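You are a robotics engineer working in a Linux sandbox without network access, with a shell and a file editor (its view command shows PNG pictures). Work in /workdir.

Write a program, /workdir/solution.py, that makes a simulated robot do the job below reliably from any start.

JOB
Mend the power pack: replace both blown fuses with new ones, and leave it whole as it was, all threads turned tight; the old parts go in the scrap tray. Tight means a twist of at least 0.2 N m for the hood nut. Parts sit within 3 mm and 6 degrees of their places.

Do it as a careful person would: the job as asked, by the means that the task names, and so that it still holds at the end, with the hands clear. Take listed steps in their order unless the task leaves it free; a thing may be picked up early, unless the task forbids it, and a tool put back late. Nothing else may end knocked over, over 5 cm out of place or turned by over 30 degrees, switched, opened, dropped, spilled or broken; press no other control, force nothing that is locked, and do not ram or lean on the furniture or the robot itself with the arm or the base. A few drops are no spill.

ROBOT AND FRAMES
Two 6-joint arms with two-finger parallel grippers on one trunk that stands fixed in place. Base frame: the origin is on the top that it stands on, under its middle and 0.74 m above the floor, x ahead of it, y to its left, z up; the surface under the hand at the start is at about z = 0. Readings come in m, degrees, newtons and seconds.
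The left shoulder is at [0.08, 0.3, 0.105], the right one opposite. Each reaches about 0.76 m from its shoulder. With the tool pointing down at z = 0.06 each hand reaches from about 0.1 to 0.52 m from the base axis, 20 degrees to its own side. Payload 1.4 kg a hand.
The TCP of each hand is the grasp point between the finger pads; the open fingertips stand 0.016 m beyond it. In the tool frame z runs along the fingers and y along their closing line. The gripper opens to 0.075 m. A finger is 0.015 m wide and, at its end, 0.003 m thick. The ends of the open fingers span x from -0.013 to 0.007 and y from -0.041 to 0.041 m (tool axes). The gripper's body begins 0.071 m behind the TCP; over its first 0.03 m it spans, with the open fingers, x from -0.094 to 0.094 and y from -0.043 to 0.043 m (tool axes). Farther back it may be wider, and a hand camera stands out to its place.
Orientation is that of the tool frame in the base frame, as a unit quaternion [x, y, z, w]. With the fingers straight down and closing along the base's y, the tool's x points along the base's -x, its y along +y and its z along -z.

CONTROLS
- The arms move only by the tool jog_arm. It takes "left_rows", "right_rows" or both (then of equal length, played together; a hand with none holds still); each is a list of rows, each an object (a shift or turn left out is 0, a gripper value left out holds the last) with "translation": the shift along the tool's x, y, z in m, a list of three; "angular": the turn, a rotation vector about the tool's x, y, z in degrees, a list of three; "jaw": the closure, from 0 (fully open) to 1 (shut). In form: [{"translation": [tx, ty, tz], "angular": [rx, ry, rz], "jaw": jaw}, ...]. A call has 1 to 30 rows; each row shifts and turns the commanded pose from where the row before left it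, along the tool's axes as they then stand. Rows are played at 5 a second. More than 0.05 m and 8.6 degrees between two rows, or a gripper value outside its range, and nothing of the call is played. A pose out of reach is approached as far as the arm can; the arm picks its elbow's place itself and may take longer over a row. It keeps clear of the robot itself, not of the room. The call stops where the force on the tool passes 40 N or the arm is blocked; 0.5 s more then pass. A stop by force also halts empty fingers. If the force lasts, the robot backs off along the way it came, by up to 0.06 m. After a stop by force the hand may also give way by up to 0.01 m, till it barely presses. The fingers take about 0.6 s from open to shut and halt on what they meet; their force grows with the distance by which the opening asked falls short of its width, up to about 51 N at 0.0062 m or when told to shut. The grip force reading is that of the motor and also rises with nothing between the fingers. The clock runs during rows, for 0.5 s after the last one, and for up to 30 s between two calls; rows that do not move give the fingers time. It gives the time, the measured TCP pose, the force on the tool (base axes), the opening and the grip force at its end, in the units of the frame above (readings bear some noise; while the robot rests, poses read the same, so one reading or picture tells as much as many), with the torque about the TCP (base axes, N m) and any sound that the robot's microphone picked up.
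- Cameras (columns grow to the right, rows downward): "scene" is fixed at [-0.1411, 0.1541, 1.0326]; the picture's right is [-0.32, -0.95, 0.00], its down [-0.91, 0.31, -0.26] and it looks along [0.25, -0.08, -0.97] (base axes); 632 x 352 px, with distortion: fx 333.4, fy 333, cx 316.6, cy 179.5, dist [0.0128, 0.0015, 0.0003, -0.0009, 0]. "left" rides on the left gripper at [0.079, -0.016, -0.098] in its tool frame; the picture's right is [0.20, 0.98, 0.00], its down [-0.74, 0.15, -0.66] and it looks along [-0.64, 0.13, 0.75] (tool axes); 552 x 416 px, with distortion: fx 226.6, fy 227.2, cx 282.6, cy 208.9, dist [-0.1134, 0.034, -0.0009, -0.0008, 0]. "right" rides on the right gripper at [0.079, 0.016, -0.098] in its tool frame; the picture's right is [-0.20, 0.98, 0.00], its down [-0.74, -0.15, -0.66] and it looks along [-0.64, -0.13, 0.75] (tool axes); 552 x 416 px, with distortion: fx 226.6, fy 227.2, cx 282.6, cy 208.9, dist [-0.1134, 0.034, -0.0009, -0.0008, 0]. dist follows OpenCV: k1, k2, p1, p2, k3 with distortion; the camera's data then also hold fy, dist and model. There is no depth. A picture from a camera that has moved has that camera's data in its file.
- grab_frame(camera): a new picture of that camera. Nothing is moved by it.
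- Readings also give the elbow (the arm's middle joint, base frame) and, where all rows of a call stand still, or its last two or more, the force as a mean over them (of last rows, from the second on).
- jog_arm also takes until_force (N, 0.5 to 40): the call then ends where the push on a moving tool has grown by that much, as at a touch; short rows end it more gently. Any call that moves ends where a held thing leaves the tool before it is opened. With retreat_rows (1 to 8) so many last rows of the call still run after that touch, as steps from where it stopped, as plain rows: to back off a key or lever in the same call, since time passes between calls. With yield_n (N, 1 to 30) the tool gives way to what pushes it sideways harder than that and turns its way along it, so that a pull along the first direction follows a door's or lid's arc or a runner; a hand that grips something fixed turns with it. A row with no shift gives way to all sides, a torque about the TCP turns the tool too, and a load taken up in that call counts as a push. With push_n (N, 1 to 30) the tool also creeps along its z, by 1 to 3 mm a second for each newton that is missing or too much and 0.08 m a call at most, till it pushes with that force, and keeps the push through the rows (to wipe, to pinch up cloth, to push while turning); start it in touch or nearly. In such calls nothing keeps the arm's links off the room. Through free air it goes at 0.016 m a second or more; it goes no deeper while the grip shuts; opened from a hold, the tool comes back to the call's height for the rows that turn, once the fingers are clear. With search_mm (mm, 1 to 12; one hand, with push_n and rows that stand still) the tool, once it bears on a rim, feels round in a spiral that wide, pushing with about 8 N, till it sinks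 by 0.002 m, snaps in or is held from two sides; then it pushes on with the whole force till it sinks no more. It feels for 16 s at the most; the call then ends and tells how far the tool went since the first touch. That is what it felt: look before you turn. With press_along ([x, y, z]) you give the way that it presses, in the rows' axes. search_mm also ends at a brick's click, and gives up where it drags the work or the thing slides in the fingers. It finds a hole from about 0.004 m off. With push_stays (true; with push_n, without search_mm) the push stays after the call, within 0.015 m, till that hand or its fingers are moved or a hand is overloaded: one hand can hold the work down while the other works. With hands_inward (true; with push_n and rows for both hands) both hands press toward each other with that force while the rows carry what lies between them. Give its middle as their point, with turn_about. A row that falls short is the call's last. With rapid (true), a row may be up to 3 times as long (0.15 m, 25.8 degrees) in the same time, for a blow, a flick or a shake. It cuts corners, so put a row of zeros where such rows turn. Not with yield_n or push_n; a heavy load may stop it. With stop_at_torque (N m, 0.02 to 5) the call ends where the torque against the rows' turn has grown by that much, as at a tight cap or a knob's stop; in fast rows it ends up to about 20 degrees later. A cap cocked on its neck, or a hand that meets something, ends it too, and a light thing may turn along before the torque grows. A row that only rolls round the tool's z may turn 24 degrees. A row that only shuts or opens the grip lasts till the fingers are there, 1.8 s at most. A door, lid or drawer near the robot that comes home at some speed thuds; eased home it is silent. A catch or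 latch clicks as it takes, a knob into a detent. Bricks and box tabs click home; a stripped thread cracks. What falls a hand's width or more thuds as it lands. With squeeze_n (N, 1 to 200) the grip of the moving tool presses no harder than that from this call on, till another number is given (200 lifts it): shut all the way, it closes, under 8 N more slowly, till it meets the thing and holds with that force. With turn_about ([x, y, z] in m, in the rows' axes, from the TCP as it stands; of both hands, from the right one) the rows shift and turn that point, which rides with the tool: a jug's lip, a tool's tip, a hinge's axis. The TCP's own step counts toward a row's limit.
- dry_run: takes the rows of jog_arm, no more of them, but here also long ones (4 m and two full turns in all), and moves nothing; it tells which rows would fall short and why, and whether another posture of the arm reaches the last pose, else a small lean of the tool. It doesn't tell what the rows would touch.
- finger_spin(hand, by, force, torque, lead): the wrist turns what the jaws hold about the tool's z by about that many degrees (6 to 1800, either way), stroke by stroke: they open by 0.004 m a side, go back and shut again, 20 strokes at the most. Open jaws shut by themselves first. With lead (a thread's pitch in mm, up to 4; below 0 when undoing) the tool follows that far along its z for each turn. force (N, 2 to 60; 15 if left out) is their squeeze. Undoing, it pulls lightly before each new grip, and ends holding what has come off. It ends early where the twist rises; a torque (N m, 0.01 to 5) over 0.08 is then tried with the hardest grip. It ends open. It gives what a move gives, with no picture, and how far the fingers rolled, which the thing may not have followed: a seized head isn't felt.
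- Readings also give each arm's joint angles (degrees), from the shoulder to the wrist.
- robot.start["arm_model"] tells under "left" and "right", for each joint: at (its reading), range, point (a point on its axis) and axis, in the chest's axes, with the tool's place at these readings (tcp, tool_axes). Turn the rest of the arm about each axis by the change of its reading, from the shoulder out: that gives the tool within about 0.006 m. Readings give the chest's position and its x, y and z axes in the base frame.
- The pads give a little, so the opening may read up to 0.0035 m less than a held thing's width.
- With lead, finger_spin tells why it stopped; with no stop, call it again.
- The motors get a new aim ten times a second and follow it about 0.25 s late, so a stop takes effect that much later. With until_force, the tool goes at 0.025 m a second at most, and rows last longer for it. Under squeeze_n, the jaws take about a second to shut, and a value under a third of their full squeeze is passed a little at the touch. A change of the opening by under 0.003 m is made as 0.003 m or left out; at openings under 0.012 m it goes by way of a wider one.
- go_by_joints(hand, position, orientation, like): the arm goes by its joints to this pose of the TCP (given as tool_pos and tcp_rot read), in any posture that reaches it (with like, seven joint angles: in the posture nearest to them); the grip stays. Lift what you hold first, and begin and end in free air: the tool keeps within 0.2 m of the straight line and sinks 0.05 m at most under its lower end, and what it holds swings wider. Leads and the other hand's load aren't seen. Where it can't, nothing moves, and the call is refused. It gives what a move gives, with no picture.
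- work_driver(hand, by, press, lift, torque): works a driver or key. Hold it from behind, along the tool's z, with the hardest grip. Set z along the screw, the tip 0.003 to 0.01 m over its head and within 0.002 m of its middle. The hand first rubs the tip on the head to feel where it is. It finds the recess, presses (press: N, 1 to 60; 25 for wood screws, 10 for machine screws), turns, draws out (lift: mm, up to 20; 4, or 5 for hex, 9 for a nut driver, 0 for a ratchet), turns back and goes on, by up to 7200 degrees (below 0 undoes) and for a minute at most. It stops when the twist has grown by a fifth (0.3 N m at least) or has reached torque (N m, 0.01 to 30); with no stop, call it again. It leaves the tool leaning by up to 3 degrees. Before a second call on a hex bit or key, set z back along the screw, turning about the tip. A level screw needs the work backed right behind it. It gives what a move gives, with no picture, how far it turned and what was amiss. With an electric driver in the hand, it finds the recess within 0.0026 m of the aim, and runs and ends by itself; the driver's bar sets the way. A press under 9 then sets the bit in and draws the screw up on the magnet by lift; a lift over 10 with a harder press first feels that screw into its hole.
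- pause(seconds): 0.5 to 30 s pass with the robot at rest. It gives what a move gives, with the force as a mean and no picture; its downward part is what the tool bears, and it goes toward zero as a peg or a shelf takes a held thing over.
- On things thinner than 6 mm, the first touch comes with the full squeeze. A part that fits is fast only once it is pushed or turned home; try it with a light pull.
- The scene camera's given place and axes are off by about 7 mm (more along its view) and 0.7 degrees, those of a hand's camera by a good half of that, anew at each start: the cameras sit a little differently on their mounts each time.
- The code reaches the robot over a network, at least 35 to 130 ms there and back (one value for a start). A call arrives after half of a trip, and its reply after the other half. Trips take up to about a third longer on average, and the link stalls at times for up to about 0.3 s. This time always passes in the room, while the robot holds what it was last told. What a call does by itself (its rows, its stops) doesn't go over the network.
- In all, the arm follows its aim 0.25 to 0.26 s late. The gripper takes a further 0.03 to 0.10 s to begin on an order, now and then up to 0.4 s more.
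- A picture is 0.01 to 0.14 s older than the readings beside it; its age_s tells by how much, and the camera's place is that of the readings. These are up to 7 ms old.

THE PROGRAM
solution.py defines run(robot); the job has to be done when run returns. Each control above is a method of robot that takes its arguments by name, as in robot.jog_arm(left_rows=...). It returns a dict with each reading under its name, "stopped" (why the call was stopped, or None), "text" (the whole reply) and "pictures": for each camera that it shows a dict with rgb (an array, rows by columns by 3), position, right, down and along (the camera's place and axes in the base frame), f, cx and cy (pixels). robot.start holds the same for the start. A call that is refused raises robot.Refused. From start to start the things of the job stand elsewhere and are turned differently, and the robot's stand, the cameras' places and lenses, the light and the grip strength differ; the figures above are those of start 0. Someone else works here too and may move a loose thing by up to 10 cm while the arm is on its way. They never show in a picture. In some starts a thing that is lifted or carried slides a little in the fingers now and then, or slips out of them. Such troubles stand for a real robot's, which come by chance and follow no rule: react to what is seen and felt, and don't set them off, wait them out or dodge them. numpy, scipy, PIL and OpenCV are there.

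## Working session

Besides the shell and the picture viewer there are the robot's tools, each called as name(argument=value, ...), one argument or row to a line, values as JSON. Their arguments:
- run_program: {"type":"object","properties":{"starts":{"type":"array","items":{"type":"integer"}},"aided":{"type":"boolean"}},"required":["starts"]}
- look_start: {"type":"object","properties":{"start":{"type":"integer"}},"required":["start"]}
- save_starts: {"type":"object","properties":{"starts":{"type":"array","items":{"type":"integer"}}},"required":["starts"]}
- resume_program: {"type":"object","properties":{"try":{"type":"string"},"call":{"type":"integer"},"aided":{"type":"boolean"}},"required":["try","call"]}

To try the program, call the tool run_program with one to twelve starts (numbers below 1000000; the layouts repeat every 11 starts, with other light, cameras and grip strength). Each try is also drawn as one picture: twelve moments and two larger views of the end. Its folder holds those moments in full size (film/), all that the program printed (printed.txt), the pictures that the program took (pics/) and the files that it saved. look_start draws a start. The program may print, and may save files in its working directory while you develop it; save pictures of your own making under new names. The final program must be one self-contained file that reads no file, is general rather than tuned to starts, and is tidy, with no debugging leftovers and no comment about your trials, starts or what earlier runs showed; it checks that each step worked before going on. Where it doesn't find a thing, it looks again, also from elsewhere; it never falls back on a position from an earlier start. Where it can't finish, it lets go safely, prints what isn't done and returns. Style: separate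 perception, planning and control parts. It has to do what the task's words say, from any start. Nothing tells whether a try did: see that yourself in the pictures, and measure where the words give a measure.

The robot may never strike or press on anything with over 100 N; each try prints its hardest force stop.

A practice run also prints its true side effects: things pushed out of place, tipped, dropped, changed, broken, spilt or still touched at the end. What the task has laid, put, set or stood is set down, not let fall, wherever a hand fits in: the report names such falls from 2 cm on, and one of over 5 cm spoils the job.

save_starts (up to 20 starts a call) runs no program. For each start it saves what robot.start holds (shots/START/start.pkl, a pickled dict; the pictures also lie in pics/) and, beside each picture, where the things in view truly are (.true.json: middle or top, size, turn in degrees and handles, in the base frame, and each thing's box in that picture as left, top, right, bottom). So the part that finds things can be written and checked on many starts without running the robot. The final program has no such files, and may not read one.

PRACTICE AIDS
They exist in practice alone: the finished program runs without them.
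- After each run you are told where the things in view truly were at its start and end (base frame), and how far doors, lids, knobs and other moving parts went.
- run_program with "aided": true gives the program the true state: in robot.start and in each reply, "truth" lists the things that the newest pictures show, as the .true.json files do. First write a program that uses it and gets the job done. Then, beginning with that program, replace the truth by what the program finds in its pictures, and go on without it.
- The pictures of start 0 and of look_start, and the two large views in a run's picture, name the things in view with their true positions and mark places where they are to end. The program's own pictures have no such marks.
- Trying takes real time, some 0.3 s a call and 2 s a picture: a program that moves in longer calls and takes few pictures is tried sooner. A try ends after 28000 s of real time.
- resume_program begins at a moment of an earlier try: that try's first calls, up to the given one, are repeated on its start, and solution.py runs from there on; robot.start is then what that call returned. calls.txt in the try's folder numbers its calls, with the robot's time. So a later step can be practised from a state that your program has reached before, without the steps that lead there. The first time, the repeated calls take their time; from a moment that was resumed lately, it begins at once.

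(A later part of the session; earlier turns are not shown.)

```bash
cd /workdir/src; cat p2_perception.py | head -420
```

```text
# ======================================================================================
# Perception: from pictures to poses
# ======================================================================================

def stated_camera_pose(picture):
    axes = np.stack([picture["right"], picture["down"], picture["along"]], 1)
    return frame(picture["position"], Rotation.from_matrix(axes).as_matrix())


@functools.cache
def pixel_rays(shape, lens, distortion):
    """The line of sight of each pixel in the camera's frame, as three rows."""
    pixels = np.indices(shape, np.float32)[::-1].reshape(2, -1).T
    ideal = cv2.undistortPoints(pixels[:, None].copy(), np.reshape(lens, (3, 3)), np.array(distortion))[:, 0]
    return np.vstack([ideal.T, np.ones(len(ideal), np.float32)])


class View:
    """A picture and the pose of its camera. `blocked` marks where something known hides the view."""

    def __init__(self, picture, pose, tint=1.0):
        self.rgb = np.minimum(picture["rgb"] / tint, 255).astype(np.float32)
        self.pose = pose
        self.lens = np.array([[picture["f"], 0, picture["cx"]], [0, picture["fy"], picture["cy"]], [0, 0, 1]])
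        self.distortion = np.asarray(picture["dist"], float)
        self.blocked = np.zeros(self.rgb.shape[:2], np.uint8)

    @property
    def eye(self):
        return self.pose[:3, 3]

    def block(self, parts):
        rays = pixel_rays(self.blocked.shape, tuple(self.lens.ravel()), tuple(self.distortion))
        for corners in parts:
            faces = ConvexHull(np.vstack([np.zeros(3), apply(inverse(self.pose), corners)])).equations
            through_eye = faces[np.abs(faces[:, 3]) < 1e-9, :3].astype(np.float32)
            self.blocked |= (through_eye @ rays < 0).all(0).reshape(self.blocked.shape)
        self.blocked = cv2.dilate(self.blocked, np.ones((3, 3), np.uint8))

    def behind(self, parts):
        """A copy of the view that has these convex parts blocked as well."""
        view = copy.copy(self)
        view.blocked = self.blocked.copy()
        view.block(parts)
        return view

    def project(self, points):
        seen = (points - self.eye) @ self.pose[:3, :3]
        x, y = (np.clip(seen[..., i] / np.maximum(seen[..., 2], 1e-4), -4, 4) for i in (0, 1))
        k1, k2, p1, p2, k3 = self.distortion
        r2 = x * x + y * y
        gain = 1 + r2 * (k1 + r2 * (k2 + r2 * k3))
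        bent = np.stack([x * gain + 2 * p1 * x * y + p2 * (r2 + 2 * x * x),
                         y * gain + p1 * (r2 + 2 * y * y) + 2 * p2 * x * y], -1)
        return bent * np.diag(self.lens)[:2] + self.lens[:2, 2]

    def at_height(self, pose, height):
        """The pose moved along its line of sight to this height."""
        sight = pose[:3, 3] - self.eye
        return shifted(pose, sight * (height - pose[2, 3]) / sight[2])

    def sees(self, pixels):
        return sample(self.blocked, pixels, outside=1) == 0

    def smooth(self, sigma=0.5):
        return cv2.GaussianBlur(self.rgb, (0, 0), sigma)


def sample(image, pixels, outside=np.nan):
    return map_coordinates(image, [pixels[..., 1], pixels[..., 0]], order=1, cval=outside, output=float)


class Plan:
    """A level grid of cells over a rectangle, on which views are laid out as seen from above."""

    def __init__(self, low, high, height, step):
        self.step = step
        xs, ys = (np.arange(a, b + step / 2, step) for a, b in zip(low[:2], high[:2]))
        self.points = np.stack([*np.meshgrid(xs, ys), np.full((len(ys), len(xs)), height)], -1)

    @classmethod
    def around(cls, point, radius, step):
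        return cls(point - radius, point + radius, point[2], step)

    def lay_out(self, view):
        """The view's colour at each cell, and whether the cell is seen at all."""
        pixels = view.project(self.points).astype(np.float32)
        rgb = cv2.remap(view.rgb, pixels, None, cv2.INTER_LINEAR, borderMode=cv2.BORDER_REPLICATE)
        hidden = cv2.remap(view.blocked, pixels, None, cv2.INTER_NEAREST, borderValue=1)
        return rgb, hidden == 0

    def match(self, evidence, inside, arounds, radius, yaws=(0,), scales=(1.0,)):
        """Places for a shape, the best first: where the evidence inside it exceeds that in each area around it.

        `inside` and the `arounds` tell for points (x, y) of the shape's frame whether they count.
        Yields the score, the pose and the scale."""
        reach = int(radius / self.step)
        across, along = np.mgrid[-reach:reach + 1, -reach:reach + 1][::-1] * self.step
        evidence = evidence.astype(np.float32)
        variants = list(itertools.product(yaws, scales))
        best, chosen = np.full(evidence.shape, -np.inf, np.float32), np.zeros(evidence.shape, int)
        for index, (yaw, scale) in enumerate(variants):
            cos, sin, _ = heading(yaw) / scale
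            x, y = across * cos + along * sin, along * cos - across * sin
            inner = inside(x, y)
            outers = (around(x, y) & ~inner for around in arounds)
            kernels = (inner / inner.sum() - outer / outer.sum() for outer in outers)
            scores = np.min([cv2.filter2D(evidence, -1, kernel.astype(np.float32), borderType=cv2.BORDER_CONSTANT)
                             for kernel in kernels], 0)
            chosen[scores > best] = index
            best = np.maximum(best, scores)
        while True:
            cell = np.unravel_index(best.argmax(), best.shape)
            yaw, scale = variants[chosen[cell]]
            yield best[cell], level(self.points[cell], yaw), scale
            cv2.circle(best, (int(cell[1]), int(cell[0])), reach // 2, -1e9, -1)


def rectangle(half_x, half_y, at_x=0.0, at_y=0.0):
    return lambda x, y: (np.abs(x - at_x) < half_x) & (np.abs(y - at_y) < half_y)


def ring(inner, outer):
    return lambda x, y: (np.hypot(x, y) >= inner) & (np.hypot(x, y) < outer)


def ramp(values, low, high):
    return np.clip((values - low) / (high - low), 0, 1)


# ---- fitting a model's edges to a picture --------------------------------------------

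def edge(start, end, count, darker):
    """Samples of a straight edge: each a point, the edge's direction and the way to its darker side."""
    start, end = np.asarray(start, float), np.asarray(end, float)
    return np.array([[start + (end - start) * (i + 0.5) / count, unit(end - start), darker] for i in range(count)])


def project_edges(view, edges, pose):
    """The edge samples in the picture, with normals that point to the darker side."""
    pixels = view.project(apply(pose, edges[:, 0]))
    along, darker = (view.project(apply(pose, edges[:, 0] + 1e-4 * edges[:, i])) - pixels for i in (1, 2))
    normals = unit(along)[:, ::-1] * [-1, 1]
    return pixels, normals * np.sign((darker * normals).sum(1))[:, None]


def trace(image, pixels, normals, reach):
    """Where a grey image falls, or a colour image changes, most steeply along each normal, and by how much a pixel."""
    offsets = np.arange(-reach - 1, reach + 1.01, 0.25)
    lines = pixels[:, None] + offsets[None, :, None] * normals[:, None]
    values = np.array([sample(channel, lines) for channel in np.atleast_3d(image).transpose(2, 0, 1)])
    falls, offsets = np.nan_to_num(values[..., :-4] - values[..., 4:]), offsets[2:-2]
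    falls = falls[0] if image.ndim == 2 else np.linalg.norm(falls, axis=0)
    rows, peak = np.arange(len(pixels)), falls[:, 1:-1].argmax(1) + 1
    height = falls[rows, peak]
    near = np.clip(peak[:, None] + np.arange(-4, 5), 0, len(offsets) - 1)
    weights = np.maximum(falls[rows[:, None], near] - 0.4 * height[:, None], 0)
    shift = (weights * offsets[near]).sum(1) / np.maximum(weights.sum(1), 1e-9)
    is_peak = (height >= falls[rows, peak - 1]) & (height >= falls[rows, peak + 1])
    return pixels + normals * shift[:, None], height * is_peak


def fit_edges(view, image, edges, guess, freedom, reaches, contrast, pivot=None, keep=None):
    """The pose near the guess at which the model's edges lie on the image's.

    `freedom` is how far the guess may be off along and about its own axes, turning about the pivot.
    Returns the pose and, for each edge sample, how many pixels from its place it was found."""
    centre = guess if pivot is None else frame(pivot, guess[:3, :3])
    freedom = np.asarray(freedom, float)

    def posed(change):
        shift, rotation = np.split(change * freedom, 2)
        return centre @ frame(shift, turn(rotation)) @ inverse(centre) @ guess

    def misses(change):
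        return ((view.project(apply(posed(change), edges[:, 0])) - found) * normals).sum(1)

    def costs(change, scale):
        """Edges that are far off count for little; the guess always counts."""
        miss = misses(change)[used] / scale
        return np.append(scale * np.sign(miss) * np.sqrt(np.log1p(miss ** 2)), 0.3 * change)

    change = np.zeros(6)
    for reach in reaches:
        pixels, normals = project_edges(view, edges, posed(change))
        found, strength = trace(image, pixels, normals, reach)
        used = (strength > contrast) & view.sees(found)
        if keep is not None:
            used &= keep(found, normals)
        change = least_squares(costs, change, args=(0.15 * reach + 0.1,), max_nfev=20).x
    return posed(change), np.where(used, np.abs(misses(change)), np.inf)


def hues(rgb):
    """Two channels that shade doesn't change, and the brightness."""
    red, green, blue = np.log(np.moveaxis(rgb, -1, 0) + 10)
    return np.stack([(red - blue) / 2, green - (red + blue) / 2, 0.3 * green], -1)


def edge_image(view, kind):
    """The channels in which a thing's outline shows best."""
    rgb = view.smooth()
    if kind in NUTS:
        return (rgb[..., :1] - rgb[..., 2:]) / 200
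    return rgb / 200 if kind == "blown fuse" else hues(rgb)  # a blown fuse's dark sides mirror the ground's hue


def outline(view, corners, pose):
    """Edge samples around a convex shape, as the view sees it at this pose."""
    pixels = view.project(apply(pose, corners))
    hull = cv2.convexHull(pixels.astype(np.float32), returnPoints=False).ravel()
    sides = [(a, b, 1 + int(np.linalg.norm(pixels[a] - pixels[b]) / 2)) for a, b in zip(hull, np.roll(hull, 1))]
    return np.concatenate([edge(corners[a], corners[b], count, corners.mean(0) - corners[a]) for a, b, count in sides])


def outside_of(view, edges, corners, pose):
    """Those edge samples that the view sees beside a convex shape."""
    hull = ConvexHull(view.project(apply(pose, corners))).equations
    return edges[(view.project(apply(pose, edges[:, 0])) @ hull[:, :2].T + hull[:, 2] > 0).any(1)]


def edges_of(view, kind, pose):
    outlines = [outline(view, corners, pose) for corners in SHAPES[kind]]
    if kind == "nut on edge":
        outlines = [outside_of(view, edges, other, pose) for edges, other in zip(outlines, SHAPES[kind][::-1])]
        facing_eye = unit(apply(inverse(pose), view.eye))[0]
        if abs(facing_eye) > 0.5:
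            outlines.append(outline(view, cylinder(BORE, np.sign(facing_eye) * NUT_HEIGHT / 2)[:, ::-1], pose))
    return np.concatenate(outlines)


def fit_shape(view, kind, guess, freedom, reaches=(4, 3, 2, 1.5)):
    """The pose at which a thing fills its outline, and the share of the visible outline that bears it out."""
    edges = edges_of(view, kind, guess)
    pose, misses = fit_edges(view, edge_image(view, kind), edges, guess, freedom, reaches, 0.025)
    visible = view.sees(view.project(apply(pose, edges[:, 0])))
    return pose, (misses < 0.8).sum() / max(visible.sum(), 0.5 * len(edges))


def best_fit(view, kind, guess, freedom, along=X, spread=(0, 0.003, -0.003, 0.006, -0.006)):
    """The best of the fits that begin at several points along one of the thing's axes."""
    return max((fit_shape(view, kind, guess @ frame(by * along), freedom) for by in spread), key=itemgetter(1))


# ---- the hand's own camera -----------------------------------------------------------

def finger_edges(opening, camera_y):
    """The fingers' outline as the hand's camera sees it."""
    lines = [((5.8, 0.5, 15.6), (6.4, 1.8, 15.6), 2, -Z), ((6.5, 3.3, 12.7), (6.4, 6.8, -6.8), 8, -Y),
             ((6.6, 10.8, -19.4), (6.4, 22.5, -47.1), 14, -Y), ((-9.6, -0.2, 10), (-48.7, 2.3, -32.5), 14, Y)]
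    edges = []
    for side in (1, -1):
        mirror, jaw = np.array([1, side, 1]), side * (opening / 2 + 0.0004) * Y
        inner_face_shows = side * camera_y - opening / 2 < -0.012
        edges += [edge(mirror * start / 1e3 + jaw, mirror * end / 1e3 + jaw, count, mirror * darker)
                  for start, end, count, darker in lines[:4 if inner_face_shows else 3]]
    return np.concatenate(edges)


def calibrate_mount(picture, opening, stated):
    """The camera's pose in the tool frame, from where the fingers are in its picture."""
    view = View(picture, stated)
    image = view.smooth(0.6).max(2)
    edges = finger_edges(opening, stated[1, 3])
    _, normals = project_edges(view, edges, np.eye(4))
    shifts = lattice((-0.009, -0.009, -0.018), (0.009, 0.009, 0.018), (0.001, 0.001, 0.002)) @ stated[:3, :3].T
    pixels = view.project(edges[None, :, 0] + shifts[:, None])
    outside, inside = (np.log(sample(image, pixels + side * 2.5 * normals, 0) + 40) for side in (-1, 1))
    guess = frame(shifts[np.clip(outside - inside, -0.3, 0.3).mean(1).argmax()])
    fingers, _ = fit_edges(view, image, edges, guess, [0.003] * 3 + [0.15] * 3, (4, 2, 2), 4, pivot=view.eye)
    return inverse(fingers) @ stated


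def camera_tint(picture, opening, mount):
    """The camera's colour cast, from how the grey hand looks in its picture."""
    view = View(picture, mount)
    view.block(hand_parts(opening))
    hand = view.rgb[cv2.erode(view.blocked, np.ones((15, 15), np.uint8)) > 0]
    low, high = np.percentile(hand.sum(1), (20, 85))
    grey = hand[(hand.sum(1) > low) & (hand.sum(1) < high)].mean(0)
    return grey / grey.max()


# ---- the pack ------------------------------------------------------------------------

def slot_edges():
    near, far = SLOT_SPAN
    edges = []
    for x, side in itertools.product((np.arange(SLOTS) - SLOTS // 2) * SLOT_PITCH, (1, -1)):
        for flank in (1, -1):
            start, end = ((x + flank * SLOT_WIDTH / 2, side * y, HOOD_TOP) for y in (near + 0.002, far - 0.002))
            edges.append(edge(start, end, 5, -flank * X))
        for y, inward in ((side * near, side * Y), (side * far, -side * Y)):
            edges.append(edge((x - 0.001, y, HOOD_TOP), (x + 0.001, y, HOOD_TOP), 1, inward))
    return np.concatenate(edges)


def on_slots(x, y):
    in_row = (np.abs(x) < SLOTS * SLOT_PITCH / 2) & (np.abs(np.abs(y) - np.mean(SLOT_SPAN)) < np.ptp(SLOT_SPAN) / 2)
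    return in_row & (np.abs((x + SLOT_PITCH / 2) % SLOT_PITCH - SLOT_PITCH / 2) < 0.0015)


def find_hood(view, guess, radius=0.03, turns=8):
    """The hood's pose by its two rows of slots, within this far and this many degrees of the guess."""
    plan = Plan.around(apply(guess, HOOD_TOP * Z), radius + 0.075, 0.0007)
    rgb, seen = plan.lay_out(view)
    blue = rgb[..., 2]
    filled = cv2.morphologyEx(blue, cv2.MORPH_CLOSE, cv2.getStructuringElement(cv2.MORPH_ELLIPSE, (9, 9)))
    grooves = np.clip((filled - blue) / (filled + 10), 0, 0.3) * seen
    yaws, scales = yaw_of(guess) + np.arange(-turns, turns + 0.1, 2), np.arange(0.88, 1.13, 0.02)
    _, top, scale = next(plan.match(grooves, on_slots, [rectangle(0.06, 0.056)], 0.09, yaws, scales))
    top[:3, 3] = view.eye + (top[:3, 3] - view.eye) / scale
    image, edges = np.log(view.smooth()[..., 2] + 10), slot_edges()
    pose, misses = fit_edges(view, image, edges, top @ frame(-HOOD_TOP * Z), [0.02] * 3 + [5] * 3,
                             (3, 3, 3, 2, 2, 1.5, 1.5), 0.08, pivot=top[:3, 3])
    visible = view.sees(view.project(apply(pose, edges[:, 0])))
    return pose if (misses < 0.5).sum() > max(70, 0.55 * visible.sum()) else None


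def greenness(rgb):
    return (rgb[..., 1] - np.maximum(rgb[..., 0], rgb[..., 2])) / (rgb[..., 1] + 10)


def boardness(rgb):
    return ramp(greenness(rgb), 0.1, 0.25)


def rim_edges():
    """Where the open pack's green board meets its pale rim."""
    a, b = BOARD_HALF
    flanks = [edge((0.003 - a, side * b, DECK), (a - 0.003, side * b, DECK), 50, -side * Y) for side in (1, -1)]
    ends = [edge((side * a, 0.003 - b, DECK), (side * a, b - 0.003, DECK), 34, -side * X) for side in (1, -1)]
    return np.concatenate(flanks + ends)


def clip_edges():
    """The tops of the four brass clips, each a U that opens toward the middle of its holder."""
    lines = [((22.7, 0.8), (22.7, 7.5), 4, X), ((19.5, 0), (19.5, 4.5), 3, -X), ((12, 8.3), (21.7, 8.3), 5, Y),
             ((12, 5.5), (18.5, 5.5), 4, -Y), ((11, 6.2), (11, 7.6), 1, -X)]
    mirrors = [np.array([x, y, 1]) for x in (1, -1) for y in (1, -1)]
    edges = []
    for holder, mirror, (*ends, count, darker) in itertools.product(HOLDERS, mirrors, lines):
        start, end = (holder + mirror * (*point, 1.5) / 1e3 for point in ends)
        edges.append(edge(start, end, count, mirror * darker))
    return np.concatenate(edges)


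def find_board(view, guess):
    """The open pack's pose by the rim of its board and by its clips."""
    rgb, rim = view.smooth(), rim_edges()
    green, brass = greenness(rgb), brassiness(rgb)
    edges = np.concatenate([rim, clip_edges()])
    on_rim, along_pack = np.arange(len(edges)) < len(rim), np.abs(edges[:, 1, 0]) > 0.5

    def has_its_colour(pixels, normals):
        green_inside = sample(green, pixels + 3.5 * normals, 0) > 0.12
        return np.where(on_rim, green_inside, sample(brass, pixels - 1.5 * normals, 0) > 0.3)

    pose, misses = fit_edges(view, 2 * rgb[..., 0] - rgb[..., 2], edges, guess, [0.003] * 3 + [0.15, 0.15, 0.6],
                             (11, 7, 5, 3, 2, 2), 12, pivot=view.eye, keep=has_its_colour)
    return pose if (misses[along_pack] < 0.6).sum() >= 25 and (misses[~along_pack] < 0.6).sum() >= 12 else None


def calibrate_joints(sightings, pack):
    """Sets the arms' joint offsets so that all sightings agree on one level pack; returns its pose.

    A sighting is an arm's kinematics, its tool's pose as read and the tool's true pose in the pack's frame."""
    arms = list(dict.fromkeys(kinematics for kinematics, _, _ in sightings))
    usual = np.tile([1.0, 1.0, 1.0, 2.0, 2.0, 2.0], len(arms))

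    def misses(unknowns):
        placed = level((*unknowns[:2], 0), unknowns[2])
        for kinematics, offsets in zip(arms, unknowns[3:].reshape(-1, 6)):
            kinematics.offsets = offsets
        errors = [unknowns[3:] / usual]
        for kinematics, read, on_pack in sightings:
            believed, seen = kinematics.true_pose(read), placed @ on_pack
            errors += [(believed[:3, 3] - seen[:3, 3]) / 0.001, turn_between(seen, believed) / 0.35]
        return np.concatenate(errors)

    start = np.concatenate([pack[:2, 3], [yaw_of(pack)], np.zeros(len(usual))])
    best = least_squares(misses, start, x_scale=[0.01, 0.01, 1, *usual], loss="soft_l1").x
    misses(best)
    return level((*best[:2], 0), best[2])


# ---- the table -----------------------------------------------------------------------

def brassiness(rgb):
    red, green, blue = np.moveaxis(rgb, -1, 0) + 10
    return ramp((green - blue) / green, 0.3, 0.45) * (red > 0.95 * green) * (red < 1.7 * green)


def redness(rgb):
    red, green, blue = np.moveaxis(rgb, -1, 0) + 10
    return ramp((red - green) / red, 0.1, 0.3) * ramp(blue / green, 0.72, 0.82)


def woodenness(rgb):
    red, green, blue = np.moveaxis(rgb, -1, 0) + 10
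    return ramp((red - green) / red, 0.05, 0.12) * ramp((green - blue) / green, 0.12, 0.2)


def blueness(rgb):
    red, _, blue = np.moveaxis(rgb, -1, 0) + 10
    return ramp((blue - red) / blue, 0.1, 0.25)


def tableness(rgb):
    """How much a colour is that of the blue mat or of the green table top."""
    red, green, blue = np.moveaxis(rgb, -1, 0) + 10
    return np.maximum(blueness(rgb), ramp(1 - (red + blue) / (2 * green), 0.04, 0.1))


class TableMap:
    """The table as seen from above: for each cell the median colour of all views that show it."""

    def __init__(self, views):
        self.plan = Plan((-0.2, -0.6), (0.5, 0.6), 0.0, 0.003)
        layers = [np.ma.array(rgb, mask=np.dstack([~seen] * 3)) for rgb, seen in map(self.plan.lay_out, views)]
```

```bash
cd /workdir/src; sed -n 420,760p p2_perception.py
```

```text
        layers = [np.ma.array(rgb, mask=np.dstack([~seen] * 3)) for rgb, seen in map(self.plan.lay_out, views)]
        self.rgb = np.ma.median(np.ma.array(layers), axis=0).filled(0)
        bare = cv2.medianBlur((tableness(self.rgb) > 0.5).astype(np.uint8), 9)
        self.bare_within = cv2.distanceTransform(np.pad(bare, 1), cv2.DIST_L2, 5)[1:-1, 1:-1] * self.plan.step

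    def bare_around(self, points):
        """How far the table is bare around each point."""
        return sample(self.bare_within, (points - self.plan.points[0, 0])[..., :2] / self.plan.step, outside=0)

    def find_leaflet(self):
        """By the white margin along its foot."""
        white = (1 - tableness(self.rgb)) * ramp(self.rgb.min(2), 70, 120) - tableness(self.rgb)
        half = LEAFLET_WIDTH / 2
        margin, around = rectangle(half, 0.006, 0, 0.006), rectangle(half + 0.02, 0.016, 0, -0.004)
        score, pose, _ = next(self.plan.match(white, margin, [around], 0.24, range(-150, -29, 2)))
        return pose if score > 0.8 else None


def find_slab(view, evidence, half, height, near, radius, blur=0.0):
    """The score and the pose (on the table) of the best rectangle of this colour and size in a view."""
    plan = Plan.around(np.append(near[:2], height), radius + half.max(), 0.002)
    rgb, seen = plan.lay_out(view)

    def border(x, y):
        return rectangle(*half + blur + 0.01)(x, y) & ~rectangle(*half + blur)(x, y)

    votes = (2 * evidence(rgb) - 1) * seen
    score, pose, _ = next(plan.match(votes, rectangle(*half), [border], 0.115, range(0, 180, 3)))
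    return score / 2, shifted(pose, -height * Z)


def find_tray(view):
    """The certainty and the pose of the scrap tray."""
    score, guess = find_slab(view, redness, TRAY_HALF, TRAY_RIM * 0.7, view.eye, 0.22, blur=0.005)
    if score <= 0.4:
        return score / 2, guess
    pose, share = fit_shape(view, "tray", guess, ON_THE_LEVEL, reaches=(12, 8, 5, 3, 2))
    return score * (1 + share) / 2, pose


# ---- small things --------------------------------------------------------------------

ON_THE_LEVEL = (0.004, 0.004, 0, 0, 0, 10)  # how a thing is free to move in a fit
SURE = 0.5  # the certainty from which a sighting of a nut or a fuse counts


def spot_nuts(view, centre, radius):
    """Likely nuts at the centre's height, as (score, pose)."""
    plan = Plan.around(centre, radius + NUT_RADIUS, 0.0015)
    rgb, seen = plan.lay_out(view)
    glare = ramp(rgb[..., :2].min(-1), 215, 240)
    places = plan.match(np.maximum(brassiness(rgb), glare) * seen, ring(0.005, NUT_RADIUS), [ring(0.018, 0.026)], 0.04)
    return [place[:2] for place in itertools.takewhile(lambda place: place[0] > 0.4, places)]


def spot_fuses(view, centre, radius):
    """Likely fuses at the centre's height, as (score, pose). They are greyer than their ground."""
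    plan = Plan.around(centre, radius + FUSE_LENGTH / 2, 0.0015)
    rgb, seen = plan.lay_out(view)
    ground = cv2.medianBlur(rgb.astype(np.uint8), 31).astype(np.float32)
    colour, ground_colour = (np.linalg.norm(hues(image)[..., :2] - (0.025, 0), axis=-1) for image in (rgb, ground))
    evidence = np.where(seen, ramp(1 - colour / np.maximum(ground_colour, 0.08), 0.25, 0.6), 0.2)
    flanks = [rectangle(0.016, 0.002, 0, side * 0.0095) for side in (1, -1)]
    ends = [rectangle(0.003, 0.005, side * 0.027) for side in (1, -1)]
    places = plan.match(evidence, rectangle(0.019, 0.004), flanks + ends, 0.036, range(0, 180, 10))
    return [place[:2] for place in itertools.takewhile(lambda place: place[0] > 0.3, places)]


def fuse_kind(view, pose):
    """A new fuse has a body that is brighter than its ground, a blown one a much darker one."""
    body = lattice((-0.006, -0.002, 0), (0.006, 0.002, 0), 0.001)
    ground = lattice((-0.02, -0.015, 0), (0.02, 0.015, 0), (0.002, 1, 1))
    brightness = view.rgb.max(2)
    body, ground = (np.median(sample(brightness, view.project(apply(pose, points)), 0)) for points in (body, ground))
    return "new fuse" if body > 1.05 * ground else "blown fuse" if body < 0.7 * ground else None


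def fit_rims(view, guess):
    """A new fuse's pose, corrected along its length by the rims of its caps, and whether those show."""
    eye = apply(inverse(guess), view.eye)
    near = np.sign(eye[0]) * X
    arc = np.array([turn(angle * X) @ unit(eye * [0, 1, 1]) * FUSE_RADIUS for angle in range(-45, 46, 10)])
    rims = np.array([arc - 0.0104 * near, arc + 0.0104 * near, arc + 0.0197 * near, 0.019 * near - arc])
    slides = np.arange(-0.008, 0.0081, 0.0001)
    slid = rims + slides[:, None, None, None] * X
    before, after = (view.project(apply(guess, slid + by * X)) for by in (-0.0004, 0.0004))
    channels = np.log(view.smooth() + 10).transpose(2, 0, 1)
    steps = np.linalg.norm([sample(channel, before, 0) - sample(channel, after, 0) for channel in channels], axis=0)
    scores = np.sqrt(np.minimum(steps, 0.35).mean(2)).mean(1) ** 2
    best = (scores - 4 * np.abs(slides)).argmax()
    return (guess @ frame(slides[best] * X), True) if scores[best] > 0.14 else (guess, False)


def find_fuses(view, kind, centre, radius):
    """The fuses of this kind that lie at the centre's height, as (certainty, pose, kind)."""
    spotted = [(score, pose) for score, pose in spot_fuses(view, centre, radius) if fuse_kind(view, pose) == kind]
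    found = []
    for score, spot in spotted[:6]:
        pose, share = best_fit(view, kind, spot, ON_THE_LEVEL, spread=(0, 0.003, -0.003))
        found.append((score * share, fit_rims(view, pose)[0] if kind == "new fuse" else pose, kind))
    return found


def fit_on_edge(view, guess):
    """The best fit of a nut that stands on its edge, whichever way it faces."""
    fit = functools.partial(fit_shape, view, "nut on edge", freedom=ON_THE_LEVEL)
    far = max(4, round(0.005 * view.lens[0, 0] / distance_between(view.pose, guess)))
    rough = [fit(turned(guess, yaw * Z), reaches=(far, far / 2, 3)) for yaw in range(0, 360, 30)]
    return max((fit(pose, reaches=(2, 1.5)) for pose, _ in sorted(rough, key=itemgetter(1))[-4:]), key=itemgetter(1))


def find_nuts(view, kind, centre, radius):
    """The nuts on the surface where one of this kind would be at the centre, as (certainty, pose, how it may lie)."""
    found, surface = [], centre[2] - HEIGHT_AT_REST[kind]
    for score, spot in spot_nuts(view, centre, radius)[:6]:
        for lie in FLAT_NUTS:
            pose, share = fit_shape(view, lie, view.at_height(spot, surface + HEIGHT_AT_REST[lie]), ON_THE_LEVEL)
            found.append((score * share, pose, lie))
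        pose, share = fit_on_edge(view, view.at_height(spot, surface + NUT_RADIUS))
        found.append((share - 0.15, pose, "nut on edge"))
    return found


def find_pack(views):
    """The closed pack, by a pair of nuts with the hood's slots between them."""
    nuts = [(score, pose[:3, 3], view)
            for view in views for score, pose in spot_nuts(view, np.append(view.eye[:2], STUD_TOP), 0.3)]
    span = np.linalg.norm(STUDS[1] - STUDS[0])
    pairs = [(a, b) for a, b in itertools.permutations(nuts, 2) if abs(np.linalg.norm(b[1] - a[1]) - span) < 0.04]
    pairs.sort(key=lambda pair: -2 * pair[0][0] - pair[1][0] - (pair[0][2] is pair[1][2]))
    for (_, a, view), (_, b, _) in pairs[:24]:
        middle, yaw = a + span / 2 * unit(b - a), np.degrees(np.arctan2(b[1] - a[1], b[0] - a[0]))
        hood = find_hood(view, level((*middle[:2], 0), yaw))
        if hood is not None:
            return levelled(hood)
    return None


def clips_seen(view, pack):
    """How much brass there is where the open pack has its fuse clips."""
    clip = lattice((-0.005, -0.008, 0), (0.005, 0.008, 0), 0.001)
    clips = [holder + side * 0.015 * X + clip for holder in HOLDERS for side in (1, -1)]
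    return sample(brassiness(view.rgb), view.project(apply(pack, np.vstack(clips))), 0).mean()


def shows_new_fuse(view, pose):
    """Whether the white body of a new fuse is at this pose."""
    body, ground = (view.project(apply(pose, lattice((-0.007, y - 0.001, z), (0.007, y + 0.001, z), 0.001)))
                    for y, z in ((0, 0), (0.02, DECK - pose[2, 3])))
    return np.median(sample(view.rgb.min(2), body, 0)) > 1.5 * np.median(sample(view.rgb.min(2), ground, 255))


# ---- what is where -------------------------------------------------------------------


@dataclass(eq=False)
class Thing:
    kind: str  # "hood", or one of NUTS or FUSES
    pose: np.ndarray = field(default_factory=frame)
    place: str = None  # "pack" (mounted), "hand" or the surface that it lies on; None while that isn't known
    seat: np.ndarray = field(default_factory=frame)  # where it is mounted, in the pack's frame
    tried: list = field(default_factory=list)  # the arms and yaws of the grasps that haven't got it
    spots: list = field(default_factory=list)  # where it has been set down


@dataclass
class World:
    """What is known of the table. The fixtures are poses, or None while they haven't been seen."""
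    pack: np.ndarray = None
    tray: np.ndarray = None
    rest: np.ndarray = None
    leaflet: np.ndarray = None  # at the middle of its front foot, with y toward its back
    table: TableMap = None
    things: list = field(default_factory=list)

    def all(self, *kinds):
        return [thing for thing in self.things if thing.kind in kinds]

    @property
    def hood(self):
        return self.all("hood")[0]

    def obstacles(self, without=(), floor=0.0):
        """All that a hand working on a surface at this height has to keep off."""
        found = FURNITURE + FOOT_PLATES
        if self.pack is not None:
            found += [block(self.pack, PACK_HALF, 0, DECK), box(self.pack, (-0.064, 0.018, 0), (0.08, 0.052, 0.084))]
            found += [block(self.pack @ frame(stud), (0.004, 0.004), -0.06, 0) for stud in STUDS]
            found += [block(self.pack @ frame(holder), (0.022, 0.008), -0.02, 0.002) for holder in HOLDERS]
        if self.tray is not None:
            for axis, side in itertools.product((0, 1), (1, -1)):
                wall = TRAY_HALF.copy()
                wall[axis] = 0.003
                middle = np.eye(3)[axis] * side * (TRAY_HALF[axis] - 0.003)
                found.append(block(self.tray @ frame(middle), wall, 0, TRAY_RIM))
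        if self.rest is not None:
            found += [block(self.rest @ frame(cradle), (0.003, 0.01), 0, REST_TOP) for cradle in CRADLES]
            if floor < REST_BASE / 2:
                found.append(block(self.rest, REST_HALF, 0, REST_BASE))
        if self.leaflet is not None:
            board, half = self.leaflet @ frame(rotation=turn(-LEAFLET_LEAN * X)), LEAFLET_WIDTH / 2 + 0.012
            found.append(box(board, (-half, -0.008, 0), (half, 0.2, LEAFLET_LENGTH)))
        things = [thing for thing in self.things if thing.place and thing not in without]
        return found + [part for thing in things for part in boxes_of(thing)]

    def screens(self, height=0.0):
        """The corners of all that is tall enough to hide things lying at this height."""
        ball = unit(lattice((-1, -1, -1), (1, 1, 1), 1))
        rods = [np.vstack([start + radius * ball, end + radius * ball]) for start, end, radius in TRUNK]
        parts = rods + [corners_of(obstacle) for obstacle in self.obstacles(without=self.all(*NUTS, *FUSES))]
        tall = [corners for corners in parts if corners[:, 2].max() > height + 0.03]
        return [np.maximum(corners, (-np.inf, -np.inf, height)) for corners in tall]

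    def surfaces(self, kind):
        """Where a loose thing can lie, the highest first, as {name: (pose at the height of its origin, half size)}."""
        hood = self.hood
        tops = {"hood": (hood.pose if hood.place in ("pack", "table") else None, HOOD_TOP, PACK_HALF),
                "board": (self.pack if hood.place != "pack" else None, DECK, BOARD_HALF - 0.003),
                "rest": (self.rest, REST_BASE, REST_HALF), "tray": (self.tray, TRAY_FLOOR, TRAY_HALF),
                "table": (TABLE_MIDDLE, 0.0, TABLE_HALF)}
        return {name: (shifted(pose, (height + HEIGHT_AT_REST[kind]) * Z), half)
                for name, (pose, height, half) in tops.items() if pose is not None}

    def locate(self, view, kind, near, radius):
        """The nuts or fuses that a view shows within this radius of a pose, as (certainty, pose, kind, surface)."""
        surfaces, find = self.surfaces(kind), find_nuts if kind in NUTS else find_fuses

        def surface_under(pose):
            under = (name for name, (top, half) in surfaces.items() if all(np.abs(inverse(top) @ pose)[:2, 3] < half))
            return next(under, None)

        found = []
        for name, (top, half) in surfaces.items():
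            size = np.linalg.norm(half)
            if apart(top, near) < radius + size:
                centre, reach = (top, size) if size < radius else (levelled(near, top[2, 3]), radius)
                unscreened = view.behind(self.screens(top[2, 3] - HEIGHT_AT_REST[kind]))
                found += [(*seen, name) for seen in find(unscreened, kind, centre[:3, 3], reach)
                          if surface_under(seen[1]) == name and apart(seen[1], near) < radius]
        return found

    def sees(self, thing, views, radius=None):
        """Notes where these views show a loose thing, if they do: anywhere, or within a radius of where it was."""
        if thing.kind == "hood":
            return self.sees_loose_hood(views[0])
        alike = self.all(*NUTS) if thing.kind in NUTS else self.all(thing.kind)
        others = [other.pose for other in alike if other is not thing and other.place]
        found = []
        for view in views:
            region = (thing.pose, radius) if radius else (view.pose, 0.28)
            for certainty, pose, kind, surface in self.locate(view, thing.kind, *region):
                expected = thing.place is not None and apart(pose, thing.pose) < 0.006
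                is_other = any(apart(view.at_height(pose, other[2, 3]), other) <= 0.014 for other in others)
                if certainty + 0.23 * (expected and kind == thing.kind) > SURE and not is_other:
                    found.append((certainty + 0.3 * expected + 0.08 * (kind == thing.kind), pose, kind, surface))
        if found:
            self.note(thing, *max(found, key=itemgetter(0))[1:])
        return bool(found)

    def note(self, thing, pose, kind, surface):
        """Takes a sighting of a nut or a fuse over. A nut may have fallen back onto a stud."""
        if kind in FUSES:
            pose = aligned(pose, thing.pose)
        elif kind in FLAT_NUTS:
            pose = level(pose[:3, 3], yaw_of(thing.pose))
        thing.pose, thing.kind, thing.place = pose, kind, surface
        for stud in STUDS if kind in NUTS and surface in ("hood", "board") else ():
            if apart(pose, self.pack @ frame(stud)) < 0.01:
                thing.pose, thing.kind, thing.place = levelled(self.pack @ frame(stud), NUT_FREE), "nut", "pack"

    def hides(self, view, thing):
        """Whether something tall stands between the camera and where a thing is thought to be."""
        view = view.behind(self.screens(thing.pose[2, 3] - HEIGHT_AT_REST[thing.kind]))
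        return thing.kind != "hood" and view.sees(view.project(corners_of(boxes_of(thing)[0]))).mean() < 0.7

    def sees_loose_hood(self, view):
        """Notes whether the hood lies on the table, has fallen back into its seat or is askew on top of something."""
        hood, on_table = self.hood, HEIGHT_AT_REST["hood"]
        heights = (hood.pose[2, 3],) if hood.place else (on_table, on_table / 2, 0.0)
        sought = (find_hood(view, levelled(hood.pose, height), *reach)
                  for reach in ((0.03, 8), (0.16, 46)) for height in heights)
        pose = next((pose for pose in sought if pose is not None), None)
        if pose is None:
            return False
        if tilt_of(pose) < 5 and pose[2, 3] < on_table + 0.01:
            hood.pose, hood.place = levelled(pose, on_table), "table"
        elif tilt_of(pose) < 3 and apart(pose, self.pack) < 0.012 and abs(pose[2, 3]) < 0.007:
            self.mount(hood, hood.seat)
        else:
            hood.pose, hood.place = pose, "askew"
        return True

    def sees_tray(self, views):
        """Notes where these views show the tray, if they do. What lies in it has moved with it."""
        certainty, tray = max((find_tray(view.behind(self.screens())) for view in views), key=itemgetter(0))
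        if certainty < 0.5:
            return False
        if self.tray is not None:
            tray = aligned(tray, self.tray)
            self.move_things(("tray",), tray @ inverse(self.tray))
        self.tray = tray
        return True

    def sight_pack(self, view, far=False):
        """The pack's pose by its hood or its board, or None. It is sought near where it was, or farther off."""
        view = view.behind([corners_of(boxes_of(thing)[0]) for thing in self.things if thing.place == "hand"])
        if self.hood.place == "pack":
            pose = find_hood(view, self.pack, *((0.14, 46) if far else (0.02, 4)))
        else:
            guess = find_slab(view, boardness, BOARD_HALF, DECK, self.pack[:3, 3], 0.12)[1] if far else self.pack
            pose = find_board(view, aligned(guess, self.pack))
        if pose is not None:
            self.move_things(("pack", "board"), levelled(pose) @ inverse(self.pack))
            self.pack = levelled(pose)
        return pose

    def move_things(self, places, motion):
        for thing in self.things:
            if thing.place in places:
                thing.pose = motion @ thing.pose

    def mount(self, thing, seat):
        thing.seat, thing.pose, thing.place = seat, self.pack @ seat, "pack"

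    def turn_pack_round(self):
        """The pack's front is where its back was taken to be."""
        self.pack = self.pack @ HALF_TURN
        for thing in self.things:
            thing.seat = HALF_TURN @ thing.seat

    def free_seats(self, seats, but):
        """Those of these places on the pack that no other thing is mounted in."""
        taken = [thing.pose for thing in self.things if thing.place == "pack" and thing not in (but, self.hood)]
        return [seat for seat in seats if all(apart(self.pack @ seat, pose) > 0.02 for pose in taken)]
```

```bash
cd /workdir/src; cat p1_geometry.py
```

```text
# ======================================================================================
# Geometry: frames, the arms' kinematics and the shapes of the things
# ======================================================================================

X, Y, Z = np.eye(3)
FINGERS_DOWN = np.diag([-1.0, 1.0, -1.0])
HALF_TURN = np.diag([-1.0, -1.0, 1.0, 1.0])
inverse = np.linalg.inv


def turn(vector):
    """The rotation for a rotation vector in degrees."""
    return cv2.Rodrigues(np.radians(np.asarray(vector, float)))[0]


def turn_between(start, end):
    """The rotation vector (base axes) that turns one pose into another."""
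    return Rotation.from_matrix(end[:3, :3] @ start[:3, :3].T).as_rotvec(degrees=True)


def frame(position=(0, 0, 0), rotation=np.eye(3)):
    pose = np.eye(4)
    pose[:3, :3], pose[:3, 3] = rotation, position
    return pose


def level(position, yaw=0.0):
    return frame(position, turn(yaw * Z))


def levelled(pose, height=0.0):
    """The pose with its tilt taken out, at this height."""
    return level((*pose[:2, 3], height), yaw_of(pose))


def pointing_down(position, yaw):
    """A tool pose; at yaw 0 the hand's camera is on the side toward -x."""
    return frame(position, turn(yaw * Z) @ FINGERS_DOWN)


def shifted(pose, by):
    return frame(pose[:3, 3] + by, pose[:3, :3])


def turned(pose, vector):
    """The pose turned about its own origin by a rotation vector in base axes."""
    return frame(pose[:3, 3], turn(vector) @ pose[:3, :3])


def apply(pose, points):
    return np.asarray(points, float) @ pose[:3, :3].T + pose[:3, 3]


def yaw_of(pose):
    return np.degrees(np.arctan2(pose[1, 0], pose[0, 0]))


def tilt_of(pose):
    return np.degrees(np.arccos(np.clip(pose[2, 2], -1, 1)))


def angle_between(a, b):
    return np.linalg.norm(turn_between(a, b))


def distance_between(a, b):
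    return np.linalg.norm(a[:3, 3] - b[:3, 3])


def apart(a, b):
    """The horizontal distance between two poses."""
    return np.linalg.norm(a[:2, 3] - b[:2, 3])


def wrapped(degrees, period=360):
    return (degrees + period / 2) % period - period / 2


def aligned(pose, like):
    """The pose, or the same turned half round, whichever is more like another."""
    return pose if pose[:2, 0] @ like[:2, 0] >= 0 else pose @ HALF_TURN


def unit(vectors):
    return vectors / np.maximum(np.linalg.norm(vectors, axis=-1, keepdims=True), 1e-12)


def heading(degrees):
    return turn(degrees * Z) @ X


def lattice(low, high, step):
    """Points that fill a box, at most a step apart."""
    counts = np.ceil(np.subtract(high, low) / step - 1e-6).astype(int) + 1
    return np.array(list(itertools.product(*(np.linspace(*axis) for axis in zip(low, high, counts)))))


def straight_line(start, end, step, turn_step=7.0):
    """Evenly spaced poses from just after start up to end."""
    shift, rotation = end[:3, 3] - start[:3, 3], turn_between(start, end)
    count = int(np.ceil(max(np.linalg.norm(shift) / step, np.linalg.norm(rotation) / turn_step, 1)))
    return [turned(shifted(start, shift * t), rotation * t) for t in np.arange(1, count + 1) / count]


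class Kinematics:
    """One arm. Its true joint angles are the motors' readings plus `offsets`."""

    LIMITS = np.array([[-148, 173], [-88, 118], [2, 175], [-88, 88], [2, 178], [-118, 118]], float)
    UPPER_ARM, FOREARM, WRIST, TOOL = 0.264, (0.245, 0, 0.06), 0.074, np.array([0.044, 0, 0.1663])

    def __init__(self, side):
        self.sign = 1 if side == "left" else -1
        self.base = np.array([0.06, 0.3 * self.sign, 0.105])
        self.offsets = np.zeros(6)

    def skeleton(self, q):
        """The shoulder, the elbow, the wrist's frame (x pointing outward) and the tool's pose."""
        plane = turn(-self.sign * q[0] * Z)
        shoulder = self.base + plane @ (0.02 * X)
        elbow = shoulder + plane @ turn(q[1] * Y) @ (self.UPPER_ARM * Z)
        pitched = plane @ turn((q[1] + q[2] + q[3] - 180) * Y)
        wrist = elbow + plane @ turn((q[1] + q[2] - 90) * Y) @ self.FOREARM - pitched @ (self.WRIST * Z)
        rotation = pitched @ turn(self.sign * (q[4] - 90) * X) @ turn(self.sign * q[5] * Z) @ FINGERS_DOWN
        return shoulder, elbow, frame(wrist, pitched), frame(wrist + rotation @ self.TOOL, rotation)

    def forward(self, q):
        return self.skeleton(q)[3]

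    def joints(self, pose):
        """The joint angles for a pose; where it is too far, those of the stretched arm, off limits."""
        wrist = pose[:3, 3] - pose[:3, :3] @ self.TOOL - self.base
        bearing = np.degrees(np.arctan2(wrist[1], wrist[0]))
        hand = turn(-bearing * Z) @ pose[:3, :3] @ FINGERS_DOWN
        pitch = np.arctan2(hand[0, 2], hand[2, 2])
        roll = -np.arcsin(np.clip(hand[1, 2], -1, 1))
        spin = np.arctan2(hand[1, 0], hand[1, 1])
        out = np.hypot(wrist[0], wrist[1]) - 0.02 + self.WRIST * np.sin(pitch)
        up = wrist[2] + self.WRIST * np.cos(pitch)
        upper, fore = self.UPPER_ARM, np.linalg.norm(self.FOREARM)
        cosine = (out ** 2 + up ** 2 - upper ** 2 - fore ** 2) / (2 * upper * fore)
        if abs(cosine) > 0.98:
            return np.full(6, 999.0)
        bend = np.arccos(cosine)
        shoulder = np.arctan2(out, up) - np.arctan2(fore * np.sin(bend), upper + fore * cosine)
        elbow = bend + np.arctan2(self.FOREARM[2], self.FOREARM[0])
        return np.degrees([-self.sign * np.radians(bearing), shoulder, elbow, pitch + np.pi - shoulder - elbow,
                           self.sign * roll + np.pi / 2, self.sign * spin])

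    def true_pose(self, read):
        return self.forward(self.joints(read) + self.offsets)

    def read_pose(self, true):
        return self.forward(self.joints(true) - self.offsets)

    def slack(self, true):
        """How far the nearest joint is from its limit with the tool at this pose."""
        q = self.joints(true) - self.offsets
        return min((q - self.LIMITS[:, 0]).min(), (self.LIMITS[:, 1] - q).min())

    def bearing(self, pose):
        return np.degrees(np.arctan2(pose[1, 3] - self.base[1], pose[0, 3] - self.base[0]))

    def radius(self, pose):
        return np.linalg.norm(pose[:2, 3] - self.base[:2])

    def polar(self, radius, bearing, height):
        return np.append((self.base + radius * heading(bearing))[:2], height)


# The pack's frame lies on the table under its middle, with x along it and y toward its back.
# The hood's frame has the same origin while the hood is on.
PACK_HALF = np.array([0.09, 0.06])
DECK, HOOD_TOP, HANDLE_TOP, STUD_TOP = 0.046, 0.09, 0.118, 0.101
BOARD_HALF = np.array([0.082, 0.052])
STUDS = [np.array([x, 0, STUD_TOP]) for x in (-0.072, 0.072)]
HOLDERS = [np.array([x, -0.028, 0.0615]) for x in (-0.029, 0.029)]  # the middles of seated fuses
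SLOT_PITCH, SLOT_WIDTH, SLOT_SPAN, SLOTS = 0.008, 0.00236, (0.024, 0.050), 13
NUT_RADIUS, NUT_HEIGHT, BORE, THREAD_PITCH = 0.013, 0.014, 0.003, 0.001
COLLAR_RADIUS, COLLAR_HEIGHT = 0.008, 0.005  # under the nut's knurled disc
NUT_SEATED, NUT_FREE = HOOD_TOP + NUT_HEIGHT / 2, 0.103  # the heights of its middle at the two ends of the thread
FUSE_RADIUS, FUSE_LENGTH = 0.005, 0.038
TRAY_HALF, TRAY_FLOOR, TRAY_RIM = np.array([0.065, 0.05]), 0.004, 0.022
REST_HALF, REST_BASE, REST_TOP = np.array([0.03, 0.045]), 0.01, 0.022
CRADLES = [np.array([x, y, 0]) for x in (-0.015, 0.015) for y in (-0.024, 0.024)]  # on the fuse rest
LEAFLET_WIDTH, LEAFLET_LEAN, LEAFLET_LENGTH = 0.42, 33.0, 0.32
HANDLE_WIDTH = 0.015
# A dropped nut may lie with its collar up, or stand on its edge with the collar toward its -x.
# Each quarter turn brings it one place nearer to the head of this list.
NUTS = ("nut", "nut on edge", "overturned nut")
FLAT_NUTS, FUSES = ("nut", "overturned nut"), ("new fuse", "blown fuse")
HALF_SIZE = {"nut on edge": (NUT_HEIGHT / 2, NUT_RADIUS, NUT_RADIUS),
             **dict.fromkeys(FLAT_NUTS, (NUT_RADIUS, NUT_RADIUS, NUT_HEIGHT / 2)),
             **dict.fromkeys(FUSES, (FUSE_LENGTH / 2, FUSE_RADIUS, FUSE_RADIUS))}
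HEIGHT_AT_REST = {"hood": -DECK, **{kind: half[2] for kind, half in HALF_SIZE.items()}}  # of a thing's origin
FINGERTIP = 0.0156  # beyond the TCP
CAMERA = np.array([0.079, 0, -0.098])  # about where it is in the tool frame


def cylinder(radius, *heights):
    """Points on level circles about the z axis."""
    return np.array([radius * heading(angle) + height * Z for height in heights for angle in range(0, 360, 12)])


FUSE_SHAPE = [cylinder(FUSE_RADIUS, -FUSE_LENGTH / 2, FUSE_LENGTH / 2)[:, ::-1]]
TRAY_SHAPE = [np.vstack([corner + cylinder(0.008, 0, TRAY_RIM)
                         for corner in lattice((*0.008 - TRAY_HALF, 0), (*TRAY_HALF - 0.008, 0), 1)])]
SHOULDER = COLLAR_HEIGHT - NUT_HEIGHT / 2  # where disc and collar meet
SHAPES = {"nut": [cylinder(0.0127, NUT_HEIGHT / 2), cylinder(BORE, NUT_HEIGHT / 2)],
          "overturned nut": [cylinder(0.0127, -SHOULDER), cylinder(BORE, NUT_HEIGHT / 2)],
          "nut on edge": [cylinder(0.0127, SHOULDER, NUT_HEIGHT / 2)[:, ::-1],
                          cylinder(COLLAR_RADIUS, -NUT_HEIGHT / 2, SHOULDER)[:, ::-1]],
          "stud": [cylinder(BORE, HOOD_TOP - STUD_TOP, 0)], "tray": TRAY_SHAPE, **dict.fromkeys(FUSES, FUSE_SHAPE)}


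def finger_outline(z, opening):
    """The corners of the cross-section of the finger on the +y side, at this tool z."""
    far = max(-0.005 - 0.92 * (FINGERTIP - z), -0.051)
    thickness = np.interp(z, [-0.05, -0.014, FINGERTIP], [0.0238, 0.00855, 0.0025])
    inner = opening / 2
    return np.array([[0.0067, inner, z], [0.0067, inner + thickness, z],
                     [far, inner + max(thickness / 2, 0.0025), z], [far, inner, z]])


def hand_parts(opening):
    """The hand as convex parts, each given by its corners in the tool frame."""
    heights = (FINGERTIP, -0.014, -0.035, -0.05, -0.065)
    fingers = [np.vstack([finger_outline(a, opening), finger_outline(b, opening)]) * [1, side, 1]
               for side in (1, -1) for a, b in zip(heights, heights[1:])]
    half = max(0.045, opening / 2 + 0.024)
    return fingers + [np.array(list(itertools.product((-0.094, 0.008), (-half, half), (-0.053, -0.14))))]


def box(pose, low, high):
    """An obstacle between two corners of a frame, as (inverse pose of its middle, half size)."""
    low, high = np.asarray(low, float), np.asarray(high, float)
    return inverse(pose @ frame((low + high) / 2)), (high - low) / 2


def block(pose, half, bottom, top):
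    return box(pose, (-half[0], -half[1], bottom), (half[0], half[1], top))


def corners_of(obstacle):
    to_box, half = obstacle
    return apply(inverse(to_box), lattice(-half, half, 1.0))


def boxes_of(thing):
    if thing.kind == "hood":
        return [block(thing.pose, PACK_HALF, DECK, HOOD_TOP), block(thing.pose, (0.032, 0.008), HOOD_TOP, HANDLE_TOP)]
    return [(inverse(thing.pose), np.array(HALF_SIZE[thing.kind]))]


def distances_to(points, obstacles):
    """For each obstacle, each point's distance from it; below zero inside it."""
    beyond = np.array([np.abs(apply(to_box, points)) - half for to_box, half in obstacles])
    return np.linalg.norm(np.maximum(beyond, 0), axis=-1) + np.minimum(beyond.max(-1), 0)


def distance_to(points, obstacles):
    return distances_to(points, obstacles).min(0)


def distance_to_rod(points, start, end, radius):
    offsets, rod = points - start, np.subtract(end, start)
    share = np.clip((offsets * rod).sum(-1) / (rod * rod).sum(-1), 0, 1)
    return np.linalg.norm(offsets - share[..., None] * rod, axis=-1) - radius


# The robot's own work place: its table, the bench to the left of that, the wall to the right and the arms' foot plates.
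TABLE_MIDDLE, TABLE_HALF = frame((0.3, -0.078, 0)), np.array([0.4, 0.508])
TABLE = block(TABLE_MIDDLE, TABLE_HALF, -0.1, 0)
FURNITURE = [box(frame(), (-0.2, 0.435, -0.1), (0.8, 0.8, 0.145)), box(frame(), (-0.2, -0.8, -0.1), (0.8, -0.595, 0.6))]
FOOT_PLATES = [block(frame((0.06, y, 0)), (0.04, 0.104), -0.01, 0.008) for y in (0.3, -0.3)]
TRUNK = [((0, 0, -0.05), (0, 0, 0.03), 0.05), ((0, 0, 0), (0, 0, 0.075), 0.035), ((0, 0, 0.09), (-0.14, 0, 0.5), 0.018),
         ((0.06, 0.3, 0), (0.06, 0.3, 0.1), 0.04), ((0.06, -0.3, 0), (0.06, -0.3, 0.1), 0.04)]  # rods: ends and radius
```

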